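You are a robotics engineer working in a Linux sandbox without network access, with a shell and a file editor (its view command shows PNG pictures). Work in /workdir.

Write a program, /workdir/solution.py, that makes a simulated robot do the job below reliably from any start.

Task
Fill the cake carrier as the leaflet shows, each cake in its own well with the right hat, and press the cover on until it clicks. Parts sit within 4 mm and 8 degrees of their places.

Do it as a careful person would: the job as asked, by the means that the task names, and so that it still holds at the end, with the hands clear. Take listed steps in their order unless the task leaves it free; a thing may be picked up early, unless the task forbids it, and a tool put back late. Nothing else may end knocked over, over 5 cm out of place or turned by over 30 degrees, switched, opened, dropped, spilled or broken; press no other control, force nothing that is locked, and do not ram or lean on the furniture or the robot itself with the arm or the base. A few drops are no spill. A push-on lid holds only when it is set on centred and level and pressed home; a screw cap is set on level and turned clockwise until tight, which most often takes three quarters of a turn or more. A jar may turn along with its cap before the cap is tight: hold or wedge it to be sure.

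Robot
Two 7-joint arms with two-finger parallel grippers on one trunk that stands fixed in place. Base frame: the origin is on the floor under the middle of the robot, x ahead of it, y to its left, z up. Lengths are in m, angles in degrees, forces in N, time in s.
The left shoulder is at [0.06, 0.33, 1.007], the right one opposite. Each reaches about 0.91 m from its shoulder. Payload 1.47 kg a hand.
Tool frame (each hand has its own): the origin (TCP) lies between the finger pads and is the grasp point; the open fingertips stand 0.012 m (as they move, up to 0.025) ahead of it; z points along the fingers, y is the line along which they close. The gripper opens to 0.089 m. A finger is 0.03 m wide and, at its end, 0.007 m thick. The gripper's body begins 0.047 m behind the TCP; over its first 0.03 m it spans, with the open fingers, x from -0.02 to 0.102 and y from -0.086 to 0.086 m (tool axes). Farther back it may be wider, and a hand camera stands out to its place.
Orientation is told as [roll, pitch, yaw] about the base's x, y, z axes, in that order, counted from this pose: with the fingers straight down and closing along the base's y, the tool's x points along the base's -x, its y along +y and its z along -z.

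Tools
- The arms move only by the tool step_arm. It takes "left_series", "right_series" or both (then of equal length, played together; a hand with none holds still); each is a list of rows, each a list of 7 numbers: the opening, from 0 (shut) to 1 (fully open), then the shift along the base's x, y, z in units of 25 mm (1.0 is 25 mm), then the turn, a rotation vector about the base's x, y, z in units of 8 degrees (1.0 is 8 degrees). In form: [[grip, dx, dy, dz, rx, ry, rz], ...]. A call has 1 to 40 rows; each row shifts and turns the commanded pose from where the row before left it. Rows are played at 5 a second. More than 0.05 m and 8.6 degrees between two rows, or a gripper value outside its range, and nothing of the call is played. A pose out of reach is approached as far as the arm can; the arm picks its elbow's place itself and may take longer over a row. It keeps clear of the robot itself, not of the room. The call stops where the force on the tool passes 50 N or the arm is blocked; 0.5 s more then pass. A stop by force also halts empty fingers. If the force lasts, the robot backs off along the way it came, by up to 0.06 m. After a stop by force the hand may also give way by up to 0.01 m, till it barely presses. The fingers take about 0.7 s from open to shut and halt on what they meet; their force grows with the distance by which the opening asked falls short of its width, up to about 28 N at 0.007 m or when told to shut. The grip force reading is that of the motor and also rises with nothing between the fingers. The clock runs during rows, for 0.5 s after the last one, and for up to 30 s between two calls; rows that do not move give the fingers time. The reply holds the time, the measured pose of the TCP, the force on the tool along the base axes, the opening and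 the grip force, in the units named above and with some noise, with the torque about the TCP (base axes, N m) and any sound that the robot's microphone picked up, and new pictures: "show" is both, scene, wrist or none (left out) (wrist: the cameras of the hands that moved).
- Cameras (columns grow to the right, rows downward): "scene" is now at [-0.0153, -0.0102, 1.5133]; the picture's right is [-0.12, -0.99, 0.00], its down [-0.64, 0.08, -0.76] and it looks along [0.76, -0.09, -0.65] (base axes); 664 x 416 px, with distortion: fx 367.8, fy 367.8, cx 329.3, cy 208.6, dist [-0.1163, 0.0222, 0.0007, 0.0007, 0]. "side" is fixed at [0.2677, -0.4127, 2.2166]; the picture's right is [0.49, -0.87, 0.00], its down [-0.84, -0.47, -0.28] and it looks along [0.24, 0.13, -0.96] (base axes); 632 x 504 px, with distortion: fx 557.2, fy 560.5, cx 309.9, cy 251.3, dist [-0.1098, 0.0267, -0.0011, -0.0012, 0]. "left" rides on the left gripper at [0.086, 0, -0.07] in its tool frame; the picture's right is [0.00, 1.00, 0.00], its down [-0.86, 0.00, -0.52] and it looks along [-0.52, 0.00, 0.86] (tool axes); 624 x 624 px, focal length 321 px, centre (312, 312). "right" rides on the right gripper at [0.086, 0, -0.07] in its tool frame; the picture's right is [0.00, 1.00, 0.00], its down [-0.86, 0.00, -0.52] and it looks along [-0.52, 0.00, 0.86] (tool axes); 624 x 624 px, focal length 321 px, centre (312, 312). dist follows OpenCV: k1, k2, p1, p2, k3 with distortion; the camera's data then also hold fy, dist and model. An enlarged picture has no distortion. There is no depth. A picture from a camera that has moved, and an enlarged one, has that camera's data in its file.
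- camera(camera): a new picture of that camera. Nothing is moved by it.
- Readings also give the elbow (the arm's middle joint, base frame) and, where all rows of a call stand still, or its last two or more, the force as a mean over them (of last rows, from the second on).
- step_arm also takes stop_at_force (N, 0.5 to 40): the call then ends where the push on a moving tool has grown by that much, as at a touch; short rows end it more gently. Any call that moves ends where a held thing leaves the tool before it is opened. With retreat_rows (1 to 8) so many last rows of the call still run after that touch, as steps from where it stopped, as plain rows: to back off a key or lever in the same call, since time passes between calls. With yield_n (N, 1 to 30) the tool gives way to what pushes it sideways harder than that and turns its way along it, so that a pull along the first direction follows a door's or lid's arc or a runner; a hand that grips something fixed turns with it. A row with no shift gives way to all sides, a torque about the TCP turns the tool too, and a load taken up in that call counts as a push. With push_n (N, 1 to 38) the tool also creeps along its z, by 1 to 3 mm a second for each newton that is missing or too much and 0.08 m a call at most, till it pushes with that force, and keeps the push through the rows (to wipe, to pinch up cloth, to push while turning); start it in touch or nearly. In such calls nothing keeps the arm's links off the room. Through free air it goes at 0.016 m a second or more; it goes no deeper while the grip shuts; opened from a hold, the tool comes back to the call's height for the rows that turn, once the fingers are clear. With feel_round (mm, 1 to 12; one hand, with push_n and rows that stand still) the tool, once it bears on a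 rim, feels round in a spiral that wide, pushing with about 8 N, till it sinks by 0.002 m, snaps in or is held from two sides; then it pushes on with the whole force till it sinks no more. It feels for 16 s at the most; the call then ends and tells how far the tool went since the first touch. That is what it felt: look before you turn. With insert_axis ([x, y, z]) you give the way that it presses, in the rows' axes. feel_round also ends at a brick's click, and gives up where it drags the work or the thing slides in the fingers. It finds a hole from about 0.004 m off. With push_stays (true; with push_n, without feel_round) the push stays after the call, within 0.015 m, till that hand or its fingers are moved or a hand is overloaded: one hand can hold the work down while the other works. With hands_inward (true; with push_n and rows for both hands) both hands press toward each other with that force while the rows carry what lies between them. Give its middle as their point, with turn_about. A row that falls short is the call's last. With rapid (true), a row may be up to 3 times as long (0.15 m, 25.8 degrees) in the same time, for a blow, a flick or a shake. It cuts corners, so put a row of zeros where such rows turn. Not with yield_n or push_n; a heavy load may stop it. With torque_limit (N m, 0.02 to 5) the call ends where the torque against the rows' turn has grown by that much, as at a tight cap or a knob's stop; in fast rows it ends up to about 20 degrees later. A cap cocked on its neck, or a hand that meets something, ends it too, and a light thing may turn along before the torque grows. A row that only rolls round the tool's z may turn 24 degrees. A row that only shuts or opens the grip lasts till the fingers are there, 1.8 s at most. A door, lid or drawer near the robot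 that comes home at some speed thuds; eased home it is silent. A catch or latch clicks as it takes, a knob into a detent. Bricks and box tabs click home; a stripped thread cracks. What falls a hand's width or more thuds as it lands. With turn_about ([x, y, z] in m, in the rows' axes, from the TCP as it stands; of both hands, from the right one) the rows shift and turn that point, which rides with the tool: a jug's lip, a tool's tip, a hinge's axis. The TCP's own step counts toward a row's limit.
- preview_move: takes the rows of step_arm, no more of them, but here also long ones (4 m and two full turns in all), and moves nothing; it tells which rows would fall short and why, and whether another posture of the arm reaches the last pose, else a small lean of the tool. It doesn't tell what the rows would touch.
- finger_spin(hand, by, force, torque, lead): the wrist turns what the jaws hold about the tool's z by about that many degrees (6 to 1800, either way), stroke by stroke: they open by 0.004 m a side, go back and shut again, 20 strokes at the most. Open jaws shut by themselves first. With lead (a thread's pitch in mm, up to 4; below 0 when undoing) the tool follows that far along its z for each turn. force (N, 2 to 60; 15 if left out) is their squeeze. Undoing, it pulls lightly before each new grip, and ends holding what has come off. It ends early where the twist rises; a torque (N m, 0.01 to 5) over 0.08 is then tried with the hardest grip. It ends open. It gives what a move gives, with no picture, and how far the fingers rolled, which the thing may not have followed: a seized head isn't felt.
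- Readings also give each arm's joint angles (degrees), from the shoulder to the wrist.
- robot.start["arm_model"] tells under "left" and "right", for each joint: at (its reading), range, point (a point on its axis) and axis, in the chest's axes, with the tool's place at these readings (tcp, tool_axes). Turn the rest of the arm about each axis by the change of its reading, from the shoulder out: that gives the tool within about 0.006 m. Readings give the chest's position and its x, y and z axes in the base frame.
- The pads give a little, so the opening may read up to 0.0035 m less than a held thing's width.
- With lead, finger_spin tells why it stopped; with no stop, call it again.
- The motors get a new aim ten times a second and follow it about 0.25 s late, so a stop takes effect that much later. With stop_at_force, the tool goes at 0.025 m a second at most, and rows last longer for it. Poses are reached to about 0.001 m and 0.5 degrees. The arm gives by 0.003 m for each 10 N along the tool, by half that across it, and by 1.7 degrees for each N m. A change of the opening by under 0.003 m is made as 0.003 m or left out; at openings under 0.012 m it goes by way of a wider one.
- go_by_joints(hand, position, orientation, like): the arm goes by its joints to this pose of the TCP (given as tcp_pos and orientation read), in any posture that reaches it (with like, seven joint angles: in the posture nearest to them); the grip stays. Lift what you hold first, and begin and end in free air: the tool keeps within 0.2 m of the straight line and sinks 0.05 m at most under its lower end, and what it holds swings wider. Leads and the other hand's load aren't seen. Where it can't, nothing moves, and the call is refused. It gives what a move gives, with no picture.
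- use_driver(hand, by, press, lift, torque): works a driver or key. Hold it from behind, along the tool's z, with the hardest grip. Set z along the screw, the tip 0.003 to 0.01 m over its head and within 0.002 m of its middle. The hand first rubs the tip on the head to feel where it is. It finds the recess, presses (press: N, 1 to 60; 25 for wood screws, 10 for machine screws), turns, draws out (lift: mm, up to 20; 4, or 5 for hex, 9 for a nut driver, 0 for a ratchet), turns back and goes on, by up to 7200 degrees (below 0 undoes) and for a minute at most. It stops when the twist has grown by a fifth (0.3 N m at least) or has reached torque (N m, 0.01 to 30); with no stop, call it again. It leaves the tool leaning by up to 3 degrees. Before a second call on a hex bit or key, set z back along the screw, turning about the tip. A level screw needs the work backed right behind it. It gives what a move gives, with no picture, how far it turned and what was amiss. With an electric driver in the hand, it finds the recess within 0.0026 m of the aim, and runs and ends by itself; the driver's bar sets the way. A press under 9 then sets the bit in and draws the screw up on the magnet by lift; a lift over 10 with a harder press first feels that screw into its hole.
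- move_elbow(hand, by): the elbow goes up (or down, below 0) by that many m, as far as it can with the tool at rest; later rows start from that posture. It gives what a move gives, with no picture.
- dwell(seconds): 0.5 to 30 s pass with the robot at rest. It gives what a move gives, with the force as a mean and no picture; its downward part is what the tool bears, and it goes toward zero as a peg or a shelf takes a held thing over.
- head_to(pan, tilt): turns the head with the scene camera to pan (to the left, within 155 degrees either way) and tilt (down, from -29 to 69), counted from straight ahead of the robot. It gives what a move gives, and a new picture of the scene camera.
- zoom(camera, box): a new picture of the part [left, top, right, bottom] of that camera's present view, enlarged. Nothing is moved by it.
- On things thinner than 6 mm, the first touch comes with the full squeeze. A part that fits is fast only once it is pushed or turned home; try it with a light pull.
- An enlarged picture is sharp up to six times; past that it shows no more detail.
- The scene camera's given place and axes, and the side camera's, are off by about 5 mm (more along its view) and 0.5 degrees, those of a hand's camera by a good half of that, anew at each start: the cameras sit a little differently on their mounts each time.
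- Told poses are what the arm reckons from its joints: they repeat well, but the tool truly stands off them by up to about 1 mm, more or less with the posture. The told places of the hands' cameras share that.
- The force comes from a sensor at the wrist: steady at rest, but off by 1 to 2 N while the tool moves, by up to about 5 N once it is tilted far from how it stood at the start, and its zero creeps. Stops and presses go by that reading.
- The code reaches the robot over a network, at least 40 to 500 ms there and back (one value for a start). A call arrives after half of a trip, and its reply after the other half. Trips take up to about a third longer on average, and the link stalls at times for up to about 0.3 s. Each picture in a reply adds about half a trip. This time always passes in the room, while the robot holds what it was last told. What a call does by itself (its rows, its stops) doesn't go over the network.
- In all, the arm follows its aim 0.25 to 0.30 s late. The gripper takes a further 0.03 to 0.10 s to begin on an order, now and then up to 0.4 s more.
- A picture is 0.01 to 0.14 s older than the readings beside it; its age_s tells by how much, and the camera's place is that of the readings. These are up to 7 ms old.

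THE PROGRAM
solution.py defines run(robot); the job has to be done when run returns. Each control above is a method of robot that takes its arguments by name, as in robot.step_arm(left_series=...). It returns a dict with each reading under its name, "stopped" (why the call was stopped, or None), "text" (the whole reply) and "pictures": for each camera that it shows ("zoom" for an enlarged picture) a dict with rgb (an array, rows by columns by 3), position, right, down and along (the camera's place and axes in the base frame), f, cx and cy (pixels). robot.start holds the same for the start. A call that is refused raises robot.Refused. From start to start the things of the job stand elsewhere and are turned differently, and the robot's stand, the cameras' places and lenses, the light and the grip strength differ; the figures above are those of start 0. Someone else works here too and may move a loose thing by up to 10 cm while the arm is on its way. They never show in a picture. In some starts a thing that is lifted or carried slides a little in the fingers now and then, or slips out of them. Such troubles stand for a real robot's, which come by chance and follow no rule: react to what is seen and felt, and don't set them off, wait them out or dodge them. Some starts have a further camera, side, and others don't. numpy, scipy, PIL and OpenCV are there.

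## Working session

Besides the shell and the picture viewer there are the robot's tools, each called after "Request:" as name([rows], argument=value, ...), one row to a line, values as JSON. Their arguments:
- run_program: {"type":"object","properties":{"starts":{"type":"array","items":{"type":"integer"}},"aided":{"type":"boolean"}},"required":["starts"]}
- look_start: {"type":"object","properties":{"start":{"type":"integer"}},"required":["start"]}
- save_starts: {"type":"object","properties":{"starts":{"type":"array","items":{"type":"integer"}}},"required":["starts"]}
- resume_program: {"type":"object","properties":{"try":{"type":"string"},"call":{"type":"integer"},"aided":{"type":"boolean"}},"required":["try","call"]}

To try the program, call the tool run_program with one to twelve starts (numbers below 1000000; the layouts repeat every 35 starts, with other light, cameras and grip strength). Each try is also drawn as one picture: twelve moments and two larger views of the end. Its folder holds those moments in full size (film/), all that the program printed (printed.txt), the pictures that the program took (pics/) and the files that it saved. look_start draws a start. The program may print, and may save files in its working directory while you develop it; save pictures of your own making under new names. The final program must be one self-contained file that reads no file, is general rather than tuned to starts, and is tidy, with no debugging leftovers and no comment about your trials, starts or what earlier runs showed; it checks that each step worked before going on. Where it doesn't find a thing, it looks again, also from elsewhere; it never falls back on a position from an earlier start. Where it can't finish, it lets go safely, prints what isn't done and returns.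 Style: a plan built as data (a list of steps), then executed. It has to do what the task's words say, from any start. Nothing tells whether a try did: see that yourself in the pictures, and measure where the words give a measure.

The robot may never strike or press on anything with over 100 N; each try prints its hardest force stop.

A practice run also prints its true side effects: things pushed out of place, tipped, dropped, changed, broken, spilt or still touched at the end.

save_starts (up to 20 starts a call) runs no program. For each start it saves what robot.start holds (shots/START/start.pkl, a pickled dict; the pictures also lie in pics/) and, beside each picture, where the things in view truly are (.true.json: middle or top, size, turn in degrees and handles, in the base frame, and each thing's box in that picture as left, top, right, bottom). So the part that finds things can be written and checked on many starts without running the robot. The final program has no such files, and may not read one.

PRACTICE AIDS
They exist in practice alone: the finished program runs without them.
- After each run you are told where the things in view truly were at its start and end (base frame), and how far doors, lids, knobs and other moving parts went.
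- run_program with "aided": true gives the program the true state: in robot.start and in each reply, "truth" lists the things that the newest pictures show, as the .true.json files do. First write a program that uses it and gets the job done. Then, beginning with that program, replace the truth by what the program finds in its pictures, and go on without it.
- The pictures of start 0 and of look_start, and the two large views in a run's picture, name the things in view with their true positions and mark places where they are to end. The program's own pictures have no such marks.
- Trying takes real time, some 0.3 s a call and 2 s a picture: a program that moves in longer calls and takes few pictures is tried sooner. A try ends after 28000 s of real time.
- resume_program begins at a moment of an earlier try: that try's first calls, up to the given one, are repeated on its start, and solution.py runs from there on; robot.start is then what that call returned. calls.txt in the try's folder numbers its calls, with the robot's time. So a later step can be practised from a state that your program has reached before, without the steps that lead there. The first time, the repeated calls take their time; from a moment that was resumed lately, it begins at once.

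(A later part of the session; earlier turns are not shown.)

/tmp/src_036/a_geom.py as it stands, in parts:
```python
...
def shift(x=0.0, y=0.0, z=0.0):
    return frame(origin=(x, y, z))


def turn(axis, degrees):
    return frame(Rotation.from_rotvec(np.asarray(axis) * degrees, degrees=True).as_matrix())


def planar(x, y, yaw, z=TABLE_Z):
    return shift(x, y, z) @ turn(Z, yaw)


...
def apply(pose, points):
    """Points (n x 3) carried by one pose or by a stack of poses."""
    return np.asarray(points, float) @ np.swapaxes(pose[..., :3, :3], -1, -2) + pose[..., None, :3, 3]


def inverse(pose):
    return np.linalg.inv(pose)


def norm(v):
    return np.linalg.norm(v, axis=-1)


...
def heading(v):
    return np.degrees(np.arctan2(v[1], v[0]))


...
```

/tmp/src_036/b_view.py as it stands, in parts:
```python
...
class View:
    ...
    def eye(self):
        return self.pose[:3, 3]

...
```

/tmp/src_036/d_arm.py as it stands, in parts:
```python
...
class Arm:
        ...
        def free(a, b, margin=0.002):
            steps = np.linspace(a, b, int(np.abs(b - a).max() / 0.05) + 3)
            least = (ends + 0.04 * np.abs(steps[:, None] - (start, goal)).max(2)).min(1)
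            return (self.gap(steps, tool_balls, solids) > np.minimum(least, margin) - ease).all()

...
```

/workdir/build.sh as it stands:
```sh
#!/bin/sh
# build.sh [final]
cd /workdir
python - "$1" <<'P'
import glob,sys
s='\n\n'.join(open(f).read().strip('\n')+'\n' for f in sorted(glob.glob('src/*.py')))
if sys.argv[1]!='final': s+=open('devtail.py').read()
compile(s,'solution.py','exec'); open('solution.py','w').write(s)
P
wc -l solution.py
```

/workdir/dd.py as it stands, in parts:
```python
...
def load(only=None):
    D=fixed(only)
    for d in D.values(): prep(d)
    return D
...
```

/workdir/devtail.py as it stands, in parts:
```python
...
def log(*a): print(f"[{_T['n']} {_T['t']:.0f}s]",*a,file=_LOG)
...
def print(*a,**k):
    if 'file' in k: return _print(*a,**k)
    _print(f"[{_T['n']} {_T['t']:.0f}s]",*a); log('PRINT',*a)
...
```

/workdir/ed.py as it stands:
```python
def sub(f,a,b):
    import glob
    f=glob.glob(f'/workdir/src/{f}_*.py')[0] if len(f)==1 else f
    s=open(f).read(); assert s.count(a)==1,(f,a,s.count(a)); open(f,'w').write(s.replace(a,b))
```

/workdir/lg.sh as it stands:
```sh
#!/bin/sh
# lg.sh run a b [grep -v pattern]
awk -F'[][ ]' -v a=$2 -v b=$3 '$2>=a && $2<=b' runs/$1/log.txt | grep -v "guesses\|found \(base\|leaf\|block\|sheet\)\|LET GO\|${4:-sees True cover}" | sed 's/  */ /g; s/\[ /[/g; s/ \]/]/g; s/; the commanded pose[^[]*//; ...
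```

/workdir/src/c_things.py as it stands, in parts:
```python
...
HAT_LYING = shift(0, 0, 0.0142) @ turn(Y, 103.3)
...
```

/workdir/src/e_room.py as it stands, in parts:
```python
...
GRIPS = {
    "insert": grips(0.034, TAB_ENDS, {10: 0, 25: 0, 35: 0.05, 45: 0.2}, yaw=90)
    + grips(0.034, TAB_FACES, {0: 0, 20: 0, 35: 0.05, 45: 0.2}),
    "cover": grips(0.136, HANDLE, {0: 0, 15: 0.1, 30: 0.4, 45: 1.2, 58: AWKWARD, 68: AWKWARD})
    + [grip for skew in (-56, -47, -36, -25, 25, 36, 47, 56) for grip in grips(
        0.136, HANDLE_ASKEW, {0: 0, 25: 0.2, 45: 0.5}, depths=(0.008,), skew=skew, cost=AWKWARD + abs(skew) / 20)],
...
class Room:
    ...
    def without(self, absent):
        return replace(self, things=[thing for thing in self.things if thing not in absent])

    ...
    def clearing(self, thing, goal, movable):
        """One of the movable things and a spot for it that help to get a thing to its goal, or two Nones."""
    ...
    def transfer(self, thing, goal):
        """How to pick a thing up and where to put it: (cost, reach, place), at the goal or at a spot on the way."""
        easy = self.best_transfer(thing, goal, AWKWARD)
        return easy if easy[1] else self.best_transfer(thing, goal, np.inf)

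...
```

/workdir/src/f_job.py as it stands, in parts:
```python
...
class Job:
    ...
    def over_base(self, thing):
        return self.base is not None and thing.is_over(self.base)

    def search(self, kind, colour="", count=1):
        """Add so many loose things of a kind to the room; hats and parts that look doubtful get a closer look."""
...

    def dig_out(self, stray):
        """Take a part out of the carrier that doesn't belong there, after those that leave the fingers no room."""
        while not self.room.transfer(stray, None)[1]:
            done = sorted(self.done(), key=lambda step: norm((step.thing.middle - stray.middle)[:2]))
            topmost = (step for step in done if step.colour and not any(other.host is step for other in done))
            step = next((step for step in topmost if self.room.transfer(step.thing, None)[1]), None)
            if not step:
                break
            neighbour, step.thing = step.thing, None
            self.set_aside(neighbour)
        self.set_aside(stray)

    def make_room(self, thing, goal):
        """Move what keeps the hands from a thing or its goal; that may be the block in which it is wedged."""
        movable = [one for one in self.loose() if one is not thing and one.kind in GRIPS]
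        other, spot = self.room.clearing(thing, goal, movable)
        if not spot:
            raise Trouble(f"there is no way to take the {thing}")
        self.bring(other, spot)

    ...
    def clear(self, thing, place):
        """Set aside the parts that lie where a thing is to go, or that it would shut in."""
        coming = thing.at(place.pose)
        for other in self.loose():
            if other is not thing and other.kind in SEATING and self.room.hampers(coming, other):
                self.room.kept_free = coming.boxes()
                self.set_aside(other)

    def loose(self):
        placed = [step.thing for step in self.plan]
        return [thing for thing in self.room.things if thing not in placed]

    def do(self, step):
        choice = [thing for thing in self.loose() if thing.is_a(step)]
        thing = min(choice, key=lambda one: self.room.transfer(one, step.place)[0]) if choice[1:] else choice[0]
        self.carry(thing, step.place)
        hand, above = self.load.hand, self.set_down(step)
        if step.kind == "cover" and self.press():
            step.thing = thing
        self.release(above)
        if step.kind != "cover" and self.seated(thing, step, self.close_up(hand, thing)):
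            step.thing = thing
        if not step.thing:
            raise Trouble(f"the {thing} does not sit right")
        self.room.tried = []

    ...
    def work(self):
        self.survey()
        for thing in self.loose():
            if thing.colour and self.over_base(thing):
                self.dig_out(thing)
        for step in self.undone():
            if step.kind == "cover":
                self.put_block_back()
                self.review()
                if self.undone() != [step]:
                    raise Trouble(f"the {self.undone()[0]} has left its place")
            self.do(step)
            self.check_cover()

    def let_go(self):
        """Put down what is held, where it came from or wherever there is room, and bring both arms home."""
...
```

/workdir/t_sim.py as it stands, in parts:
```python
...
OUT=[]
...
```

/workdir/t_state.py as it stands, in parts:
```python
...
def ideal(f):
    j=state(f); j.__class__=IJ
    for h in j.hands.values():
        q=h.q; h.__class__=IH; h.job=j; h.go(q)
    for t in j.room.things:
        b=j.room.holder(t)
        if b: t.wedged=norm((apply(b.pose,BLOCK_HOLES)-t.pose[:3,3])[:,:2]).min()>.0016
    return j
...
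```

```bash
cd /workdir; W=190 ./lg.sh 037_start12 300 345; ls runs/037_start12/st; cat t_state.py; python stats.py 037 | cut -c1-170
```

```text
[302] sees True blue hat q0.95 at [0.644 0.068 0.808] tilt 0 err [-0.1 0. 2.1] ttilt 0
[304] DO green hat
[304] transfer green hat [0.881 0.074 0.753] 5.7 left lean 105 w0.003 cost 3.6 tool-tilt 39 via [0.537 -0.013 0.754]
[309] sees True green hat q0.74 at [0.885 0.082 0.751] tilt 103 err [-0.4 -0.8 0.6] ttilt 103
[313] lower short -1.5 xy [-0.1 -0.2] ang 0.5 F [0.1 0.4 -0.3] w 0.0119
[316] ! go_by_joints stopped (left hand): the held thing left the tool[] [[-0.8, 0.0, -1.2], [-1.5, 1.5, -1.0]]
[316] PRINT the left arm stopped (left hand): the held thing left the tool
[318] NOT HOLDING 0.0 22.5
[320] NOT HOLDING 0.0 22.7
[324] SURVEY
[333] found cover q0.79 at [0.824 -0.361 0.811] tilt 0 err [2.2 -2.7 0.1] ttilt 0 dyaw -0.1
[333] REVIEW
[336] sees True base q0.98 at [0.691 -0.001 0.751] tilt 0 err [1.1 -1. -0.] ttilt 0 dyaw -0.2
[336] sees True insert q1.00 at [0.692 -0.002 0.765] tilt 0 err [0.9 -0.8 -0.1] ttilt 0 dyaw -0.1
[336] sees True lemon cake q1.00 at [0.742 -0.073 0.768] tilt 0 err [1.4 -0.4 0.7] ttilt 0
[336] sees True red velvet cake q0.98 at [0.733 0.002 0.767] tilt 0 err [1.4 -0.6 0.2] ttilt 0
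[336] sees True chocolate cake q0.91 at [0.662 -0.083 0.767] tilt 0 err [1.3 -1.2 -0.1] ttilt 0
[336] sees True chocolate cake q0.98 at [0.724 0.078 0.767] tilt 0 err [1.6 0.4 -0.1] ttilt 0
[336] sees True red velvet cake q0.98 at [0.653 -0.007 0.766] tilt 0 err [1.1 -0.8 -0.9] ttilt 0
[336] sees True lemon cake q1.00 at [0.644 0.069 0.767] tilt 0 err [1.1 -0. -0.3] ttilt 0
[336] sees True pink hat q0.91 at [0.723 0.078 0.807] tilt 1 err [1.2 -0.9 0.7] ttilt 0
[336] sees True green hat q0.91 at [0.733 0.002 0.808] tilt 0 err [0.6 -0.8 2.4] ttilt 0
[336] sees True blue hat q0.87 at [0.741 -0.072 0.809] tilt 0 err [0.3 -0.3 2.7] ttilt 0
[336] sees True blue hat q0.88 at [0.645 0.067 0.808] tilt 0 err [0.8 -1. 1.8] ttilt 0
[339] closer green hat [0.819 -0.003 0.753] 1 ['green hat q0.86 at [0.823 0.006 0.75] tilt 104 err [0.5 -0.4 -0.5] ttilt 104']
[339] found green hat q0.86 at [0.823 0.006 0.75] tilt 104 err [0.5 -0.4 -0.5] ttilt 104
[342] closer pink hat [0.563 -0.134 0.753] 1 ['pink hat q0.85 at [0.573 -0.129 0.751] tilt 103 err [1.5 -0.2 -0.3] ttilt 104']
[342] found pink hat q0.85 at [0.573 -0.129 0.751] tilt 103 err [1.5 -0.2 -0.3] ttilt 104
[342] DO green hat
[342] transfer green hat [0.818 -0.004 0.753] inf NONE 
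[342] CLEARING None None
[342] PRINT there is no way to take the green hat
[343] SURVEY
0037_insert.pkl
0061_cake.pkl
0084_cake.pkl
0107_cake.pkl
0130_cake.pkl
0153_cake.pkl
0176_cake.pkl
0199_hat.pkl
0228_hat.pkl
0254_hat.pkl
0280_hat.pkl
0304_hat.pkl
0342_hat.pkl
0361_hat.pkl
0380_hat.pkl
0399_hat.pkl
from t_sim import *
import dd
def ideal(f):
    j=state(f); j.__class__=IJ
    for h in j.hands.values():
        q=h.q; h.__class__=IH; h.job=j; h.go(q)
    for t in j.room.things:
        b=j.room.holder(t)
        if b: t.wedged=norm((apply(b.pose,BLOCK_HOLES)-t.pose[:3,3])[:,:2]).min()>.0016
    return j
if __name__=='__main__':
  for f in sys.argv[1:]:
    job=ideal(f); t0=time.time(); OUT.clear()
    w=Room.clearing
    def wp(s,*a):
        t=time.time(); r=w(s,*a); print('clearing',r[0],r[1] and (r[1].pose[:3,3],heading(r[1].pose[:,0])),time.time()-t); return r
    Room.clearing=wp
    try: job.work(); job.let_go(); res='ok'
    except Trouble as e: res='FAIL '+str(e)
    Room.clearing=w
    print(f,res,' '.join(OUT),f'{time.time()-t0:.0f}s')
hold cake up 48 min [59.  -0.9 -1.7 -1.1 -1. ] med [79.   0.3 -0.2  1.1  0. ] max [92.   1.8  2.3  3.4  1. ]
hold cover up 8 min [80.  -0.3 -1.8 -1.3  0. ] med [96.5  0.2 -0.2  0.8  0. ] max [100.    1.1   1.3   1.3   1. ]
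hold hat lie 29 min [48.  -2.5 -0.8 -4.6 -2. ] med [90.  -0.1  0.4  0.6  0. ] max [100.    1.1   1.7   2.4  12. ]
hold hat up 46 min [65.  -0.8 -1.1 -1.8 -1. ] med [93.   0.5 -0.1 -0.5  0. ] max [100.    1.4   1.2   1.4   1. ]
hold insert up 8 min [95.  -0.4 -0.9 -1.9  0. ] med [98.5  0.6  0.  -1.1  0. ] max [104.    0.7   0.4  -0.4   1. ]
sees base up 36 min [36.  -1.5 -2.8 -0.2  0. ] med [96.5  0.6 -0.5  0.   0. ] max [99.   1.3  2.   0.3  0. ]
sees block up 1 min [61.   0.7 -0.2  0.   0. ] med [61.   0.7 -0.2  0.   0. ] max [61.   0.7 -0.2  0.   0. ]
sees cake up 211 min [59.  -1.7 -1.9 -1.3 -1. ] med [91.   0.3 -0.2 -0.1  0. ] max [100.    2.2   1.9   1.6   3. ]
sees cover up 109 min [59.  -0.6 -2.9 -0.8  0. ] med [78.   0.7  0.1 -0.1  0. ] max [96.   3.6  2.9  0.4  0. ]
sees hat lie 75 min [74.  -2.2 -2.2 -0.8 -1. ] med [93.   0.   0.2  0.5  0. ] max [96.   1.9  3.4  0.7  2. ]
sees hat up 108 min [73.  -1.4 -1.6 -2.8  0. ] med [93.   0.1 -0.5  1.8  0. ] max [97.   1.5  2.3  4.1  1. ]
sees insert up 77 min [75.  -1.1 -2.7 -0.8  0. ] med [97.   0.4 -0.5 -0.3  0. ] max [100.    1.7   0.9   0.1   0. ]
snap force 7 min [-0.8 -0.6 -0.9 -2.2 -1.1 -0.5] med [ 0.2  0.  -0.5  0.1  1.   0.2] max [0.2 0.3 1.  1.6 2.3 0.9]
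037_start10 None [23 49s]   POSTURE OFF right [-12.  -3.  -7. 142.  47.  20. -72.] [ 10.  -0. -10.  -0.  -1.  -0.   1.]
037_start10 cake [145 262s]   lower short 2.1 xy [0.  0.2] ang 0.1 F [-0.5 -0.2  0.8] w 0.0428
037_start10 cake [170 304s]   lower short 2.1 xy [ 0.6 -0.3] ang 0.3 F [-0.1  0.1  2.7] w 0.042
037_start10 hat [389 709s]   POSTURE OFF right [ 12.   1.  21. 135. -36.  26. -31.] [ 11.  -0. -11.  -0.   1.  -0.  -0.]
037_start10 cover [474 863s]   lower short 2.1 xy [ 0.6 -0.5] ang 0.3 F [ 0.2 -1.3  1.8] w 0.016
037_start12 hat [316 545s]   ! go_by_joints stopped (left hand): the held thing left the tool; the commanded pose is now the measured one [] [[-0.8, 0.0, -1.2], [-1.5, 1.
037_start15 [93 180s]   sees False cover q0.14 at [ 0.774 -0.532  0.811] tilt 0 err [-63.9  71.1   0.1] ttilt 0 dyaw -0.1
037_start15 cake [148 282s]   lower short 2.6 xy [ 0.4 -0.3] ang 0.2 F [-0.6 -0.2 -0.9] w 0.0428
037_start15 hat [282 513s]   POSTURE OFF right [-16.   3.  10. 140. -55.  47. -56.] [ 10.  -0. -10.   0.   0.  -0.  -0.]
037_start15 hat [454 842s]   POSTURE OFF right [  2.  -0.  17. 140. -36.  15. -29.] [ 13.  -0. -13.   0.  -1.  -0.   0.]
037_start18 cake [77 161s]   lower short 2.8 xy [ 0.5 -0.3] ang 0.3 F [-0.1  0.4  0.4] w 0.0425
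037_start18 cake [100 205s]   lower short 2.1 xy [0.3 0.4] ang 0.1 F [0.1 0.5 0.3] w 0.0432
037_start18 cake [124 252s]   lower short 3.2 xy [0.3 0.4] ang 0.3 F [ 0.3 -0.2  0.4] w 0.0428
037_start18 cake [147 296s]   lower short 2.6 xy [ 0.2 -0. ] ang 0.1 F [0.  0.1 0. ] w 0.0428
037_start18 cake [172 343s]   lower short 2.1 xy [0.5 0.2] ang 0.5 F [ 0.   0.1 -0.4] w 0.0428
037_start18 cake [195 386s]   lower short 3.8 xy [-0.  -0.3] ang 0.1 F [-0.1  0.1 -0.6] w 0.0428
037_start18 hat [348 703s]   POSTURE OFF left [ 22.  -3.  28. 134.   9.  34. -13.] [ 9.  0. -9. -0. -1.  0.  1.]
037_start2 cake [87 179s]   lower short 2.3 xy [0.6 0.5] ang 0.3 F [0.  0.1 0.1] w 0.0421
037_start2 cake [140 279s]   lower short 2.5 xy [ 0.5 -0.2] ang 0.3 F [-0.4  0.3  0. ] w 0.0421
037_start2 cover [524 1056s]   lower short 2.1 xy [-0.  -0.3] ang 0.2 F [-0.5 -1.   1.6] w 0.0158
037_start3 cake [220 394s]   lower short 2.2 xy [ 0.3 -0.2] ang 0.1 F [-0.2  0.5  1.2] w 0.042
037_start3 hat [471 854s]   POSTURE OFF right [  60.   20.  -83.  156.    4.  -10. -148.] [ -0.   1.  -4.  -0. -20.  -0.  16.]
037_start6 cake [186 362s]   lower short 2.5 xy [ 0.1 -0.1] ang 0.3 F [-0.6  0.6  1.7] w 0.0416
037_start6 hat [324 626s]   lower short 10.1 xy [-0.  -0.4] ang 0.1 F [-0.1 -0.2  0.8] w 0.0
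037_start6 hat [550 1072s]   POSTURE OFF right [ -5.   3.  15. 131. -38.  16. -33.] [ 10.  -0. -10.   0.   1.  -1.  -1.]
037_start7 None [1 4s]   POSTURE OFF right [ -3.  -5.  -2. 120.  -0.  22.   0.] [ 10.  -0. -10.   0.  -1.   0.   1.]
037_start7 cake [150 326s]   POSTURE OFF left [ -5.   1.  17. 136.   1.  34.  -2.] [ 9. -0. -9.  0.  0. -0. -0.]
037_start7 cover [459 1013s]   lower short 2.5 xy [-0.  -0.2] ang 0.1 F [ 0.1 -0.8  1.3] w 0.0161
```

View /workdir/runs/037_start12/film.png

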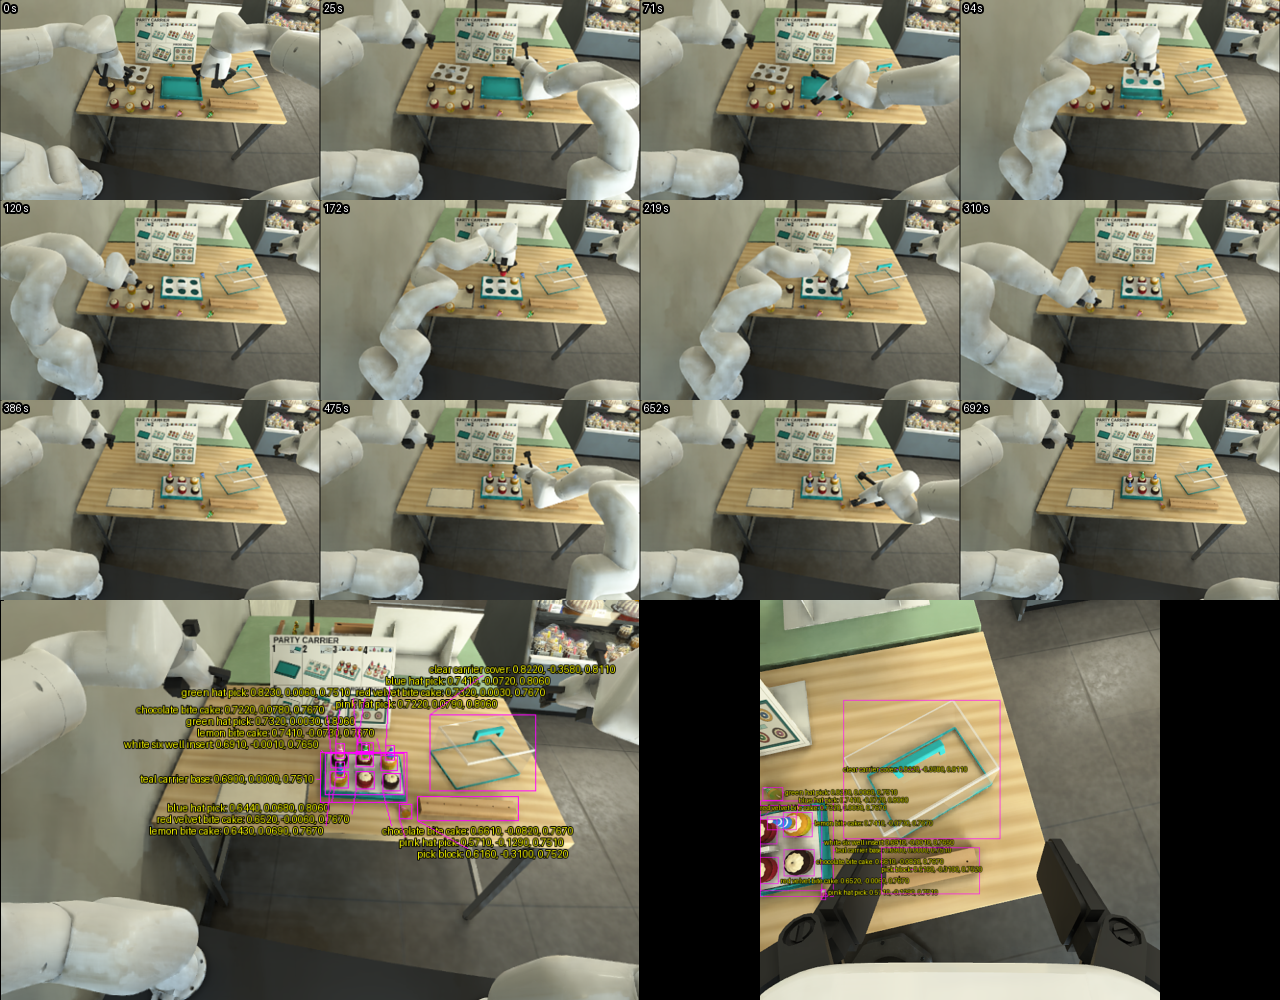

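```bash
cd /workdir && cat > gripstats.py <<'P'
import re,glob,sys
from collections import defaultdict
S=defaultdict(lambda:[0,0]); ev=[]
for f in sorted(glob.glob('runs/0[2-9]*/log.txt')):
    n=int(f[5:8])
    if n<int(sys.argv[1]) or n in(30,31): continue
    cur=None
    for l in open(f):
        m=re.search(r'transfer \w+ hat (\[.*?\]) \S+ (\w+) lean (\d+) w(\S+) cost (\S+) tool-tilt (\d+)',l)
        if m: cur=m; counted=False; continue
        if 'transfer' in l or 'SURVEY' in l: cur=None
        if cur:
            k=(cur[4],'awk' if float(cur[5])>6 else '', 'lie' if int(cur[3])>80 else 'up')
            if 'lower short' in l and not counted: S[k][0]+=1; counted=True; ev+= [(f[5:-8],l[:6],'use',cur[0][9:])] if cur[4]!='0.024' or k[1] else []
            if counted and ('PRINT' in l): S[k][1]+=1; ev.append((f[5:-8],l[:100].strip(),cur[0][9:])); cur=None
for k,v in sorted(S.items()): print(k,v)
for e in ev: print(*e)
P
python gripstats.py 22 | sed 's/  */ /g' | cut -c1-200; cat t_sim.py sim.sh; grep -n "def state" -A25 dd.py
```

```text
('0.003', '', 'lie') [9, 3]
('0.015', '', 'up') [1, 1]
('0.024', '', 'lie') [59, 1]
('0.024', '', 'up') [137, 13]
('0.024', 'awk', 'up') [4, 0]
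024_start11 [354 6 use green hat [ 0.519 -0.334 0.753] 5.1 right lean 105 w0.003 cost 2.3 tool-tilt 2
024_start13 [454 8 use pink hat [ 0.501 -0.397 0.753] 6.5 right lean 105 w0.003 cost 5.3 tool-tilt 29
024_start14 [327 5 use blue hat [ 0.58 -0.188 0.753] 5.0 right lean 105 w0.003 cost 2.2 tool-tilt 2
024_start17 [386 6 use pink hat [ 0.615 -0.588 0.767] 4.2 right lean 60 w0.015 cost 2.1 tool-tilt 60
024_start17 [390 631s] PRINT the pink hat slipped out of the fingers pink hat [ 0.615 -0.588 0.767] 4.2 right lean 60 w0.015 cost 2.1 tool-tilt 60
024_start17 [421 682s] PRINT the right arm stopped: stopped (right hand): the held thing left the tool; the comm pink hat [ 0.622 -0.597 0.768] 2.5 right lean 72 w0.024 cost 2.0 tool-tilt 72
024_start17 [452 734s] PRINT the right arm stopped: stopped (right hand): the held thing left the tool; the comm pink hat [ 0.626 -0.605 0.768] 2.8 right lean 72 w0.024 cost 2.0 tool-tilt 72
024_start19 [349 594s] PRINT the green hat slipped out of the fingers green hat [ 0.858 -0.162 0.753] 3.3 right lean 135 w0.024 cost 0.5 tool-tilt 31
024_start19 [438 742s] PRINT the pink hat does not go into its place pink hat [ 0.513 -0.174 0.753] 0.9 right lean 66 w0.024 cost 0.5 tool-tilt 37
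024_start6 [46 92 use pink hat [ 0.726 -0.274 0.753] 8.9 right lean 60 w0.024 cost 6.4 tool-tilt 3
024_start6 [372 696s] PRINT the blue hat slipped out of the fingers blue hat [ 0.509 -0.379 0.77 ] 2.3 right lean 60 w0.024 cost 1.7 tool-tilt 60
024_start6 [418 782s] PRINT the right arm stopped: stopped (right hand): the held thing left the tool; the comm blue hat [ 0.514 -0.372 0.77 ] 2.7 right lean 60 w0.024 cost 1.8 tool-tilt 60
024_start8 [417 7 use pink hat [ 0.449 -0.367 0.753] 6.1 right lean 92 w0.003 cost 3.6 tool-tilt 11
024_start8 [421 804s] PRINT the grip on the pink hat missed pink hat [ 0.449 -0.367 0.753] 6.1 right lean 92 w0.003 cost 3.6 tool-tilt 11
024_start8 [452 8 use pink hat [ 0.45 -0.367 0.753] 6.2 right lean 92 w0.003 cost 3.6 tool-tilt 11
024_start8 [456 876s] PRINT the grip on the pink hat missed pink hat [ 0.45 -0.367 0.753] 6.2 right lean 92 w0.003 cost 3.6 tool-tilt 11
024_start8 [487 9 use pink hat [ 0.45 -0.367 0.753] 7.0 right lean 105 w0.003 cost 5.0 tool-tilt 29
025_start12 [363 6 use green hat [0.882 0.073 0.748] 5.7 left lean 105 w0.003 cost 3.6 tool-tilt 39
025_start17 [448 758s] PRINT the pink hat slipped out of the fingers pink hat [ 0.554 -0.063 0.767] 2.8 left lean 60 w0.024 cost 1.1 tool-tilt 61
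025_start17 [498 842s] PRINT the pink hat slipped out of the fingers pink hat [ 0.555 -0.063 0.768] 3.0 left lean 66 w0.024 cost 1.1 tool-tilt 67
025_start17 [549 927s] PRINT the pink hat slipped out of the fingers pink hat [ 0.569 -0.071 0.769] 3.3 left lean 66 w0.024 cost 1.3 tool-tilt 67
025_start17 [600 1012s] PRINT the pink hat slipped out of the fingers pink hat [ 0.571 -0.069 0.769] 3.8 left lean 60 w0.024 cost 1.6 tool-tilt 61
025_start6 [46 91 use pink hat [ 0.726 -0.274 0.753] 8.5 right lean 60 w0.024 cost 6.3 tool-tilt 3
025_start6 [385 731s] PRINT the blue hat slipped out of the fingers blue hat [ 0.509 -0.379 0.77 ] 3.9 left lean 66 w0.024 cost 2.3 tool-tilt 66
025_start6 [451 853s] PRINT the blue hat slipped out of the fingers blue hat [ 0.51 -0.372 0.771] 4.4 left lean 72 w0.024 cost 2.5 tool-tilt 71
025_start6 [516 974s] PRINT the blue hat slipped out of the fingers blue hat [ 0.507 -0.371 0.771] 4.6 left lean 66 w0.024 cost 2.6 tool-tilt 65
025_start6 [580 1095s] PRINT the blue hat slipped out of the fingers blue hat [ 0.506 -0.373 0.771] 4.9 left lean 60 w0.024 cost 2.9 tool-tilt 59
037_start12 [313 5 use green hat [0.881 0.074 0.753] 5.7 left lean 105 w0.003 cost 3.6 tool-tilt 39
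037_start12 [316 545s] PRINT the left arm stopped (left hand): the held thing left the tool; the commanded pose green hat [0.881 0.074 0.753] 5.7 left lean 105 w0.003 cost 3.6 tool-tilt 39
037_start2 [416 8 use pink hat [ 0.407 -0.319 0.753] 5.6 right lean 92 w0.003 cost 2.4 tool-tilt 15
037_start6 [52 11 use pink hat [ 0.727 -0.273 0.753] 8.5 right lean 60 w0.024 cost 6.4 tool-tilt 5
037_start6 [529 1 use pink hat [ 0.877 -0.461 0.753] 9.3 right lean 60 w0.024 cost 6.6 tool-tilt 44
"""offline plan simulation with ideal hands: t_sim.py part nparts seed0 nseeds   (seed 0 = real layouts)"""
from dd import *
TB=pickle.load(open('tables.pkl','rb'))
if not os.path.exists('F.pkl'): pickle.dump({**pickle.load(open('/tmp/F0.pkl','rb')),**pickle.load(open('/tmp/F1.pkl','rb'))},open('F.pkl','wb'))
F=pickle.load(open('F.pkl','rb'))
OUT=[]
class IH(Hand):
    q=None
    @property
    def joints(s): return Hand.joints.fget(s) if s.q is None else s.q
    @property
    def pose(s): return Hand.pose.fget(s) if s.q is None else s.aim
    def go(s,q): s.q=q; s.aim=s.tool_pose(q)
    def line(s,pose,*a,**k):
        if np.abs(pose-s.aim).max()>1e-6:
            Q=s.solve(pose)
            if len(Q): s.q=Q[norm(Q-s.q).argmin()]
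        s.aim=pose; return True
    def zoom(s,*a): return 1
    def read(s,w): return s.job.load.grip.width if w=='width' else Hand.read(s,w)
class IJ(Job):
    def sees(s,*a,**k): return True
    def review(s): pass
    def draw_out(s,hat,r): s.hold_down(s.room.holder(hat),r.helper); return s.seize(hat,r)
    def holding(s): return True
    def measure_hold(s): s.load.thing.pose=s.load.hand.pose@inverse(s.load.grip.pose); return True
    def press(s): return True
    def hold_down(s,b,p):
        s.block_home=s.block_home or Place(b.pose,sink=.002); s.swing(p.hand,p.posture,0); p.hand.line(p.pose); OUT.append(f'[hold {p.hand.name} {p.cost:.1f}]')
    def survey(s): pass
    def pick(s,th,goal,*a):
        r=Job.pick(s,th,goal,*a); p=s.room.tried[-1]
        OUT.append(f"{p.hand.name[0]}{tilt(p.grip.pose@FINGERS_DOWN):.0f}"+{.015:'C',.003:'P'}.get(p.grip.width,'')+'!'*int(p.grip.cost>=AWKWARD)+('' if r is goal else '>')); return r
def free(th,things,table,m=.001):
    b=carried(th.pose,th.balls()); L=apply(inverse(table),b[:,:3])
    return (np.abs(L-(.375,0,0))<(.36,.585,1)).all() and Solids([x for t in things if t is not th for x in t.boxes()]).gap(b[None,:,:3],b[:,3])[0]>m
def build(s,seed):
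    r=FakeRobot(pickle.load(open(f'shots/{s}/start.pkl','rb'))); job=IJ(r); room=job.room; room.table=TB[s]; yaw=heading(TB[s][:,0])
    for h in job.hands.values(): h.__class__=IH; h.job=job
    for h,y,lean in zip(job.hands.values(),(.38,-.42),(0,12)):
        S=Solids(room.boxes(h)); h.home=min((h.posture(camera_pose(np.maximum(apply(TB[s],[[.15,y,.47]])[0],(.42,-9,0)),yaw+d,lean),hand_balls(FULL_WIDTH),S) for d in(0,12,-12)),key=lambda x:x[1])[0]; h.go(h.home)
    room.things=T=[Thing(*x) for x in F[s]]
    for k,cs in(('cake',FLAVOURS),('hat',HAT_COLOURS)):
        for c in cs:
            R=np.random.default_rng(s)
            for _ in range(2-sum(t.colour==c for t in T)):
                t=Thing(k,c)
                while t.pose is None or not free(t,T,room.table,.01): t.pose=planar(R.uniform(.45,.7),R.uniform(-.5,.3),R.uniform(0,360))@(HAT_LYING if k=='hat' else np.eye(4))
                T.append(t)
    if s==8: T.append(Thing('cover','',planar(.852,-.465,7)))
    for t in T:
        if t.shape.turns: t.pose=planar(*t.pose[:2,3],heading(t.pose[:,0]))
        if t.kind=='hat':
            t.pose=squared(t.pose); a=apply(t.pose,HAT_BAND)[:,2].min()-TABLE_Z
            if abs(a)<.008: t.pose=shift(z=-a)@t.pose
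    if seed:
        R=np.random.default_rng(seed*100+s); hats=[t for t in T if t.kind=='hat']; T[:]=[t for t in T if t.kind!='hat']
        for t in [t for t in T if t.kind in('cover','base')]+[T[R.integers(len(T))]]:
            if t.kind in('leaflet','block'): continue
            p=t.pose
            for _ in range(30):
                t.pose=shift(*R.uniform(-.06,.06,2))@planar(*p[:2,3],R.uniform(0,360),p[2,3])
                if free(t,T,room.table,.015): break
            else: t.pose=p
        block=next(t for t in T if t.kind=='block')
        for t in hats:
            while 1:
                c=apply(room.table,[[R.uniform(.02,.42),R.uniform(-.58,-.05),0]])[0]
                t.pose=planar(*c[:2],R.uniform(0,360))@HAT_LYING
                if free(t,T,room.table): break
            T.append(t)
    base=next(t for t in T if t.kind=='base')
    job.base=base; room.found={'cover','leaflet'}
    job.plan=make_plan(base,[('lemon','blue'),('chocolate','pink'),('red velvet','green'),('red velvet','green'),('chocolate','pink'),('lemon','blue')],*(h.shoulder for h in job.hands.values()))
    return job
if __name__=='__main__':
  part,n,s0,ns=map(int,sys.argv[1:5])
  for seed in range(s0,s0+ns):
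    for s in SURVEYS[part::n]:
        job=build(s,seed); OUT.clear(); t0=time.time()
        if not job: continue
        try: job.work(); job.let_go(); res='ok'
        except Trouble as e: res='FAIL '+str(e)+str([b[0][:3,3] for b in job.room.kept_free])
        print(seed,s,res,' '.join(OUT),f'{time.time()-t0:.0f}s',flush=True)
def draw(job,mark=None):
    im=np.full((600,750,3),255,np.uint8); U=lambda P:np.int32(np.c_[(.65-P[:,1])*500,(1.3-P[:,0])*500])
    cv2.polylines(im,[U(apply(job.room.table,[[0,-.6,0],[0,.6,0],[.75,.6,0],[.75,-.6,0]]))],True,(0,0,0))
    for t in job.room.things: cv2.polylines(im,[cv2.convexHull(U(t.hull()))],True,(0,0,255) if t is mark else (90,90,0))
    return im
export OMP_NUM_THREADS=1 OPENBLAS_NUM_THREADS=1; (timeout ${3:-560} python t_sim.py 0 2 $1 $2 >/tmp/s0 2>&1 & timeout ${3:-560} python t_sim.py 1 2 $1 $2 >/tmp/s1 2>&1; wait); cat /tmp/s0 /tmp/s1
54:def state(f):
55-    d=pickle.load(open(f,'rb')); st=d['start'] or pickle.load(open(sorted(glob.glob(os.path.dirname(f)+'/*insert.pkl'))[0],'rb'))['start']
56-    job=Job(FakeRobot(st)); job.room.table=d['table']; job.room.things=[Thing(*t) for t in d['things']]; job.room.found={'cover','leaflet'}; job.base=next(t for t in job.room.things if t.kind=='base')
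57-    for n,h in job.hands.items():
58-        h.home=d['homes'][n]; h.q=d['joints'][n]
59-    for k,c,host,seat,th in d['plan']:
60-        job.plan.append(Step(k,c,job.plan[host] if host is not None else None,seat,job.room.things[th] if th is not None else None))
61-    job.base=job.plan[0].thing
62-    return job
63-def truth(s):
64-    import json
65-    T={}
66-    for f in glob.glob(f'shots/{s}/pics/*.true.json')+glob.glob(f'shots/{s}/*.true.json'):
67-        d=json.load(open(f)); d=d if isinstance(d,list) else d.get('things',d)
68-        for t in d: T[t['name'],tuple(t['centre'])]=t
69-    return list(T.values())
```

```bash
cd /workdir && python - <<'P'
from ed import sub
sub('f','''    def dig_out(self, stray):
        """Take a part out of the carrier that doesn't belong there, after those that leave the fingers no room."""
        while not self.room.transfer(stray, None)[1]:
            done = sorted(self.done(), key=lambda step: norm((step.thing.middle - stray.middle)[:2]))
''','''    def shut_in(self, thing):
        """Whether the cakes and hats that are in place keep the hands from a loose part."""
        parts = [step.thing for step in self.done() if step.colour]
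        room = self.room.without(self.movable(thing))
        return bool(parts and not room.transfer(thing, None)[1] and room.without(parts).transfer(thing, None)[1])

    def dig_out(self, stray):
        """Set aside a part that has fallen into or behind the carrier, after those that leave the fingers no room."""
        while self.shut_in(stray):
            done = sorted(self.done(), key=lambda step: norm(step.thing.middle - stray.middle - 0.2 * Z))
''')
sub('f','''        movable = [one for one in self.loose() if one is not thing and one.kind in GRIPS]
        other, spot = self.room.clearing(thing, goal, movable)
''','''        other, spot = self.room.clearing(thing, goal, self.movable(thing))
''')
sub('f','''    def do(self, step):
''','''    def movable(self, thing):
        return [other for other in self.loose() if other is not thing and other.kind in GRIPS]

    def do(self, step):
''')
sub('f','''            if thing.colour and self.over_base(thing):
''','''            if thing.colour and (self.over_base(thing) or self.shut_in(thing)):
''')
P
./build.sh && python t_state.py runs/037_start12/st/0342_hat.pkl; cat t_fall.py
```

```text
2028 solution.py
runs/037_start12/st/0342_hat.pkl ok l72> r135!> l66 r135> r66 r105> r66 r45 13s
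from dd import *
import re
U={'cake':.023,'hat':.016,'insert':.021,'cover':.071}; NM={'cake':'cake','hat':'hat pick','insert':'insert','cover':'cover'}
def err(th,T):
    c=apply(th.pose,[[0,0,U[th.kind]]])[0]; t=min((t for t in T if NM[th.kind] in t['name'] and th.colour in t['name']),key=lambda t:norm(c-t['centre']))
    return f"q{th.share:.2f} err {((c-t['centre'])*1000).round(1)} tilt {tilt(th.pose):.0f}/{t['tilt']}"
def case(f):
    fs=[f,f.replace('stereo0','stereo1')] if 'stereo' in f else [f]
    L=[lv(x) for x in fs]; views=[x[0] for x in L]; g,T=L[0][1],L[-1][2]
    job=Job(FakeRobot(pickle.load(open('shots/0/start.pkl','rb'))))
    for t in T:
        if 'cake' in t['name'] and 'carrier' not in t['name'] and t['tilt']<8 and not(g.kind=='cake' and g.colour in t['name'] and norm((t['centre']-g.middle)[:2])<.03):
            job.room.things.append(Thing('cake',t['name'].split(' bite')[0],shift(*t['centre'])@shift(z=-.023)))
    return job,g,views,T
if __name__=='__main__':
  ims=[]
  for f in sys.argv[1:]:
    job,g,views,T=case(f); t0=time.time(); big=g.shape.turns
    area=g.middle,(.1,.1) if big else (.045,.045)
    a=find(views[:1],g,*area,2); r=job.fallen(g,views,area)
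    print(f[9:-4],'| flat',[err(x,T) for x in a[:1]],'| odd',[err(x,T) for x in r],f'{time.time()-t0:.0f}s')
    for v in views:
        if r: ims.append(over(v,r[0].middle,.22 if big else .05,[(r[0].shape.tipped_edges or r[0].shape.edges,r[0].pose,(255,0,255))],300))
  ims+=[ims[0]*0]*(-len(ims)%5); cv2.imwrite('pics/m.png',np.vstack([np.hstack(ims[i:i+5]) for i in range(0,len(ims),5)])[:,:,::-1])
```

```bash
cd /workdir && cat > t_around.py <<'P'
from t_state import *
part=int(sys.argv[1]); kind=sys.argv[2]; N=int(sys.argv[3])
for d in sorted(glob.glob('runs/037_start*'))[part::2]:
    f=sorted(glob.glob(d+f'/st/*_{kind}.pkl'))[-1]
    for seed in range(N):
        job=ideal(f); R=np.random.default_rng(seed+int(d.split('start')[1])*100); OUT.clear()
        t=[x for x in job.loose() if x.kind==kind][0]; t.wedged=False
        while 1:
            l=R.uniform((-.2,-.16),(.2,.16)); c=apply(job.base.pose,[[*l,0]])[0]
            t.pose=planar(*c[:2],R.uniform(0,360))@(HAT_LYING if kind=='hat' else [np.eye(4),shift(0,0,.021)@turn(Y,81)][seed%2])
            if (np.abs(l)>(.126,.09)).any() and free(t,job.room.things,job.room.table,0): break
        p=t.pose; t0=time.time()
        try: job.work(); job.let_go(); res='ok'
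        except Trouble as e: res='FAIL '+str(e)+f" {p[:3,3].round(3)} local {l.round(3)} hd {heading((inverse(job.base.pose)@p)[:,2]):.0f}"
        print(d[9:],seed,res,' '.join(OUT[:6]),f'{time.time()-t0:.0f}s',flush=True)
P
export OMP_NUM_THREADS=1 OPENBLAS_NUM_THREADS=1; (timeout 560 python t_around.py 0 hat 12 >/tmp/s0 2>&1 & timeout 560 python t_around.py 1 hat 12 > /tmp/s1 2>&1; wait); cat /tmp/s0 /tmp/s1 | grep -c ok; cat /tmp/s0 /tmp/s1 | grep -v " ok "
```

```text
96
```

```bash
cd /workdir && cat > a.py <<'P'
import glob,pickle,numpy as np
for d in sorted(glob.glob('runs/037_start*')):
    out=[];last=None
    for f in sorted(glob.glob(d+'/v/*.pkl')):
        T=pickle.load(open(f,'rb'))['truth']
        for t in T:
            if 'carrier base' in t['name'] and t['centre']!=last: last=t['centre']; out.append((f.split('/')[-1][:4],last[:2]))
    print(d,out)
P
python a.py; tail -8 runs/037_start6/calls.txt | cut -c1-420; tail -12 runs/037_start6/log.txt | cut -c1-200
```

```text
runs/037_start10 [('0015', [0.609, -0.043]), ('0057', [0.609, -0.041])]
runs/037_start12 [('0017', [0.689, 0.001]), ('0059', [0.69, 0.0])]
runs/037_start15 [('0017', [0.652, -0.135]), ('0063', [0.651, -0.135])]
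runs/037_start18 [('0016', [0.529, 0.039]), ('0058', [0.53, 0.039])]
runs/037_start2 [('0016', [0.582, -0.187])]
runs/037_start3 [('0015', [0.698, -0.08]), ('0063', [0.699, -0.08])]
runs/037_start6 [('0016', [0.625, -0.177]), ('0087', [0.625, -0.178])]
runs/037_start7 [('0015', [0.673, 0.038]), ('0055', [0.673, 0.037])]
586 1132.2 s step_arm
587 1136.8 s step_arm
588 1142.2 s step_arm
589 1145.5 s step_arm
590 1147.1 s step_arm
591 1150.3 s step_arm
592 1152.5 s go_by_joints
593 1154.2 s step_arm
[580 1125s]   MOVED clear carrier cover [0.707, -0.569, 0.891] [0.671, -0.342, 0.941]
[581 1128s]   MOVED clear carrier cover [0.671, -0.342, 0.941] [0.625, -0.179, 0.93]
[583 1129s]   hold True cover q0.96 at [ 0.625 -0.179  0.93 ] tilt 1 err [ 0.   0.2 -0.1] ttilt 0 dyaw 0.3 shift [-0.4 -0.2 -0.1] [ 0.1 -0.8  0.1] w 0.0158 27.4
[585 1131s]   sees True base q0.80 at [ 0.625 -0.178  0.751] tilt 0 err [0.2 0.  0. ] ttilt 0 dyaw -0.5
[587 1137s]   MOVED clear carrier cover [0.625, -0.178, 0.93] [0.626, -0.178, 0.845]
[588 1142s]   MOVED clear carrier cover [0.626, -0.178, 0.845] [0.626, -0.178, 0.817]
[588 1142s]   ! step_arm stopped in row 22 (right hand): the force on the tool changed by as much as was asked; the commanded pose now  [] [[-0.8, -0.4, -0.7], [0.3, 1.7, -0.2]]
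[588 1142s]   lower short 2.0 xy [0.7 0.6] ang 0.5 F [ 0.3  1.7 -0.2] w 0.0158
[589 1146s]   ! step_arm stopped in row 13 (right hand): the force on the tool changed by as much as was asked; the commanded pose now  ['heard: snap'] [[-0.8, -0.1, -0.9], [-2.2, 1.7, 0.8]]
[589 1146s]   release w 0.0158
[591 1150s] LET GO
[593 1154s] PRINT The carrier is filled and its cover has clicked home.
```

```bash
cd /workdir && python - <<'P'
from ed import sub
sub('f','''                task()
            except Trouble as trouble:''','''                task()
            except (Trouble, robot.Refused) as trouble:''')
P
./build.sh
```

```text
2028 solution.py
```

Request:
resume_program(try="037_start12", call=324, aided=true)

```text
start 12: the program ran to its end; ended at 557 s after 0 calls; force stops 0; side effects: none; picture: runs/038_start12/film.png
truly, at the start (base frame, m): teal carrier base middle [0.689, 0.001, 0.751], turned -83.0 degrees; white six well insert middle [0.762, 0.345, 0.761], turned -91.0 degrees; lemon bite cake middle [0.6, 0.287, 0.767], turned -83.0 degrees; blue hat pick middle [0.524, 0.085, 0.751], turned -2.0 degrees; red velvet bite cake middle [0.484, 0.355, 0.767], turned -11.0 degrees; green hat pick middle [0.519, -0.173, 0.75], turned -169.0 degrees; chocolate bite cake middle [0.601, 0.418, 0.767], turned 16.0 degrees; pink hat pick middle [0.571, -0.129, 0.751], turned -101.0 degrees; chocolate bite cake middle [0.631, 0.183, 0.767], turned -107.0 degrees; pink hat pick middle [0.496, -0.008, 0.75], turned 63.0 degrees; red velvet bite cake middle [0.508, 0.181, 0.767], turned -15.0 degrees; green hat pick middle [0.885, 0.083, 0.75], turned -69.0 degrees; lemon bite cake middle [0.475, 0.261, 0.765], turned -5.0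 degrees; blue hat pick middle [0.829, -0.128, 0.75], turned 119.0 degrees; clear carrier cover middle [0.822, -0.358, 0.811], turned 116.0 degrees; small baking sheet middle [0.559, 0.282, 0.742], turned -83.0 degrees
truly, at the end (base frame, m): teal carrier base middle [0.69, 0.0, 0.751], turned -83.0 degrees; white six well insert middle [0.691, -0.001, 0.765], turned -83.0 degrees; lemon bite cake middle [0.741, -0.073, 0.767], turned -112.0 degrees; blue hat pick middle [0.644, 0.068, 0.806], turned -105.0 degrees; red velvet bite cake middle [0.652, -0.006, 0.767], turned -13.0 degrees; green hat pick middle [0.732, 0.003, 0.806], turned -170.0 degrees; chocolate bite cake middle [0.661, -0.082, 0.767], turned -28.0 degrees; pink hat pick middle [0.571, -0.129, 0.751], turned -101.0 degrees; chocolate bite cake middle [0.722, 0.078, 0.767], turned -123.0 degrees; pink hat pick middle [0.722, 0.079, 0.806], turned -76.0 degrees; red velvet bite cake middle [0.732, 0.003, 0.767], turned -6.0 degrees; green hat pick middle [0.823, 0.006, 0.751], turned 133.0 degrees; lemon bite cake middle [0.643, 0.069, 0.767], turned -42.0 degrees; blue hat pick middle [0.741, -0.072, 0.806], turned -76.0 degrees; clear carrier cover middle [0.822, -0.358, 0.811], turned 116.0 degrees; pick block middle [0.616, -0.31, 0.752], turned -83.0 degrees
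Traceback (most recent call last):
  File "solution.py", line 2025, in run
    try: _run(_Proxy(robot))
         ~~~~^^^^^^^^^^^^^^^
  File "solution.py", line 1907, in run
    job, fewest, tries = Job(robot), np.inf, 0
                         ~~~^^^^^^^
  File "solution.py", line 1368, in __init__
    self.hands[name] = Hand(robot, name, self.hands)
                       ~~~~^^^^^^^^^^^^^^^^^^^^^^^^^
  File "solution.py", line 839, in __init__
    self.mount = self.told_mount = inverse(self.pose) @ View(robot.start["pictures"][name], self.gains).pose
                                                             ~~~~~~~~~~~~~~~~~~~~~~~^^^^^^
KeyError: 'left'

calls 0 sim 0s real 0s cpu 1s mem 83
```

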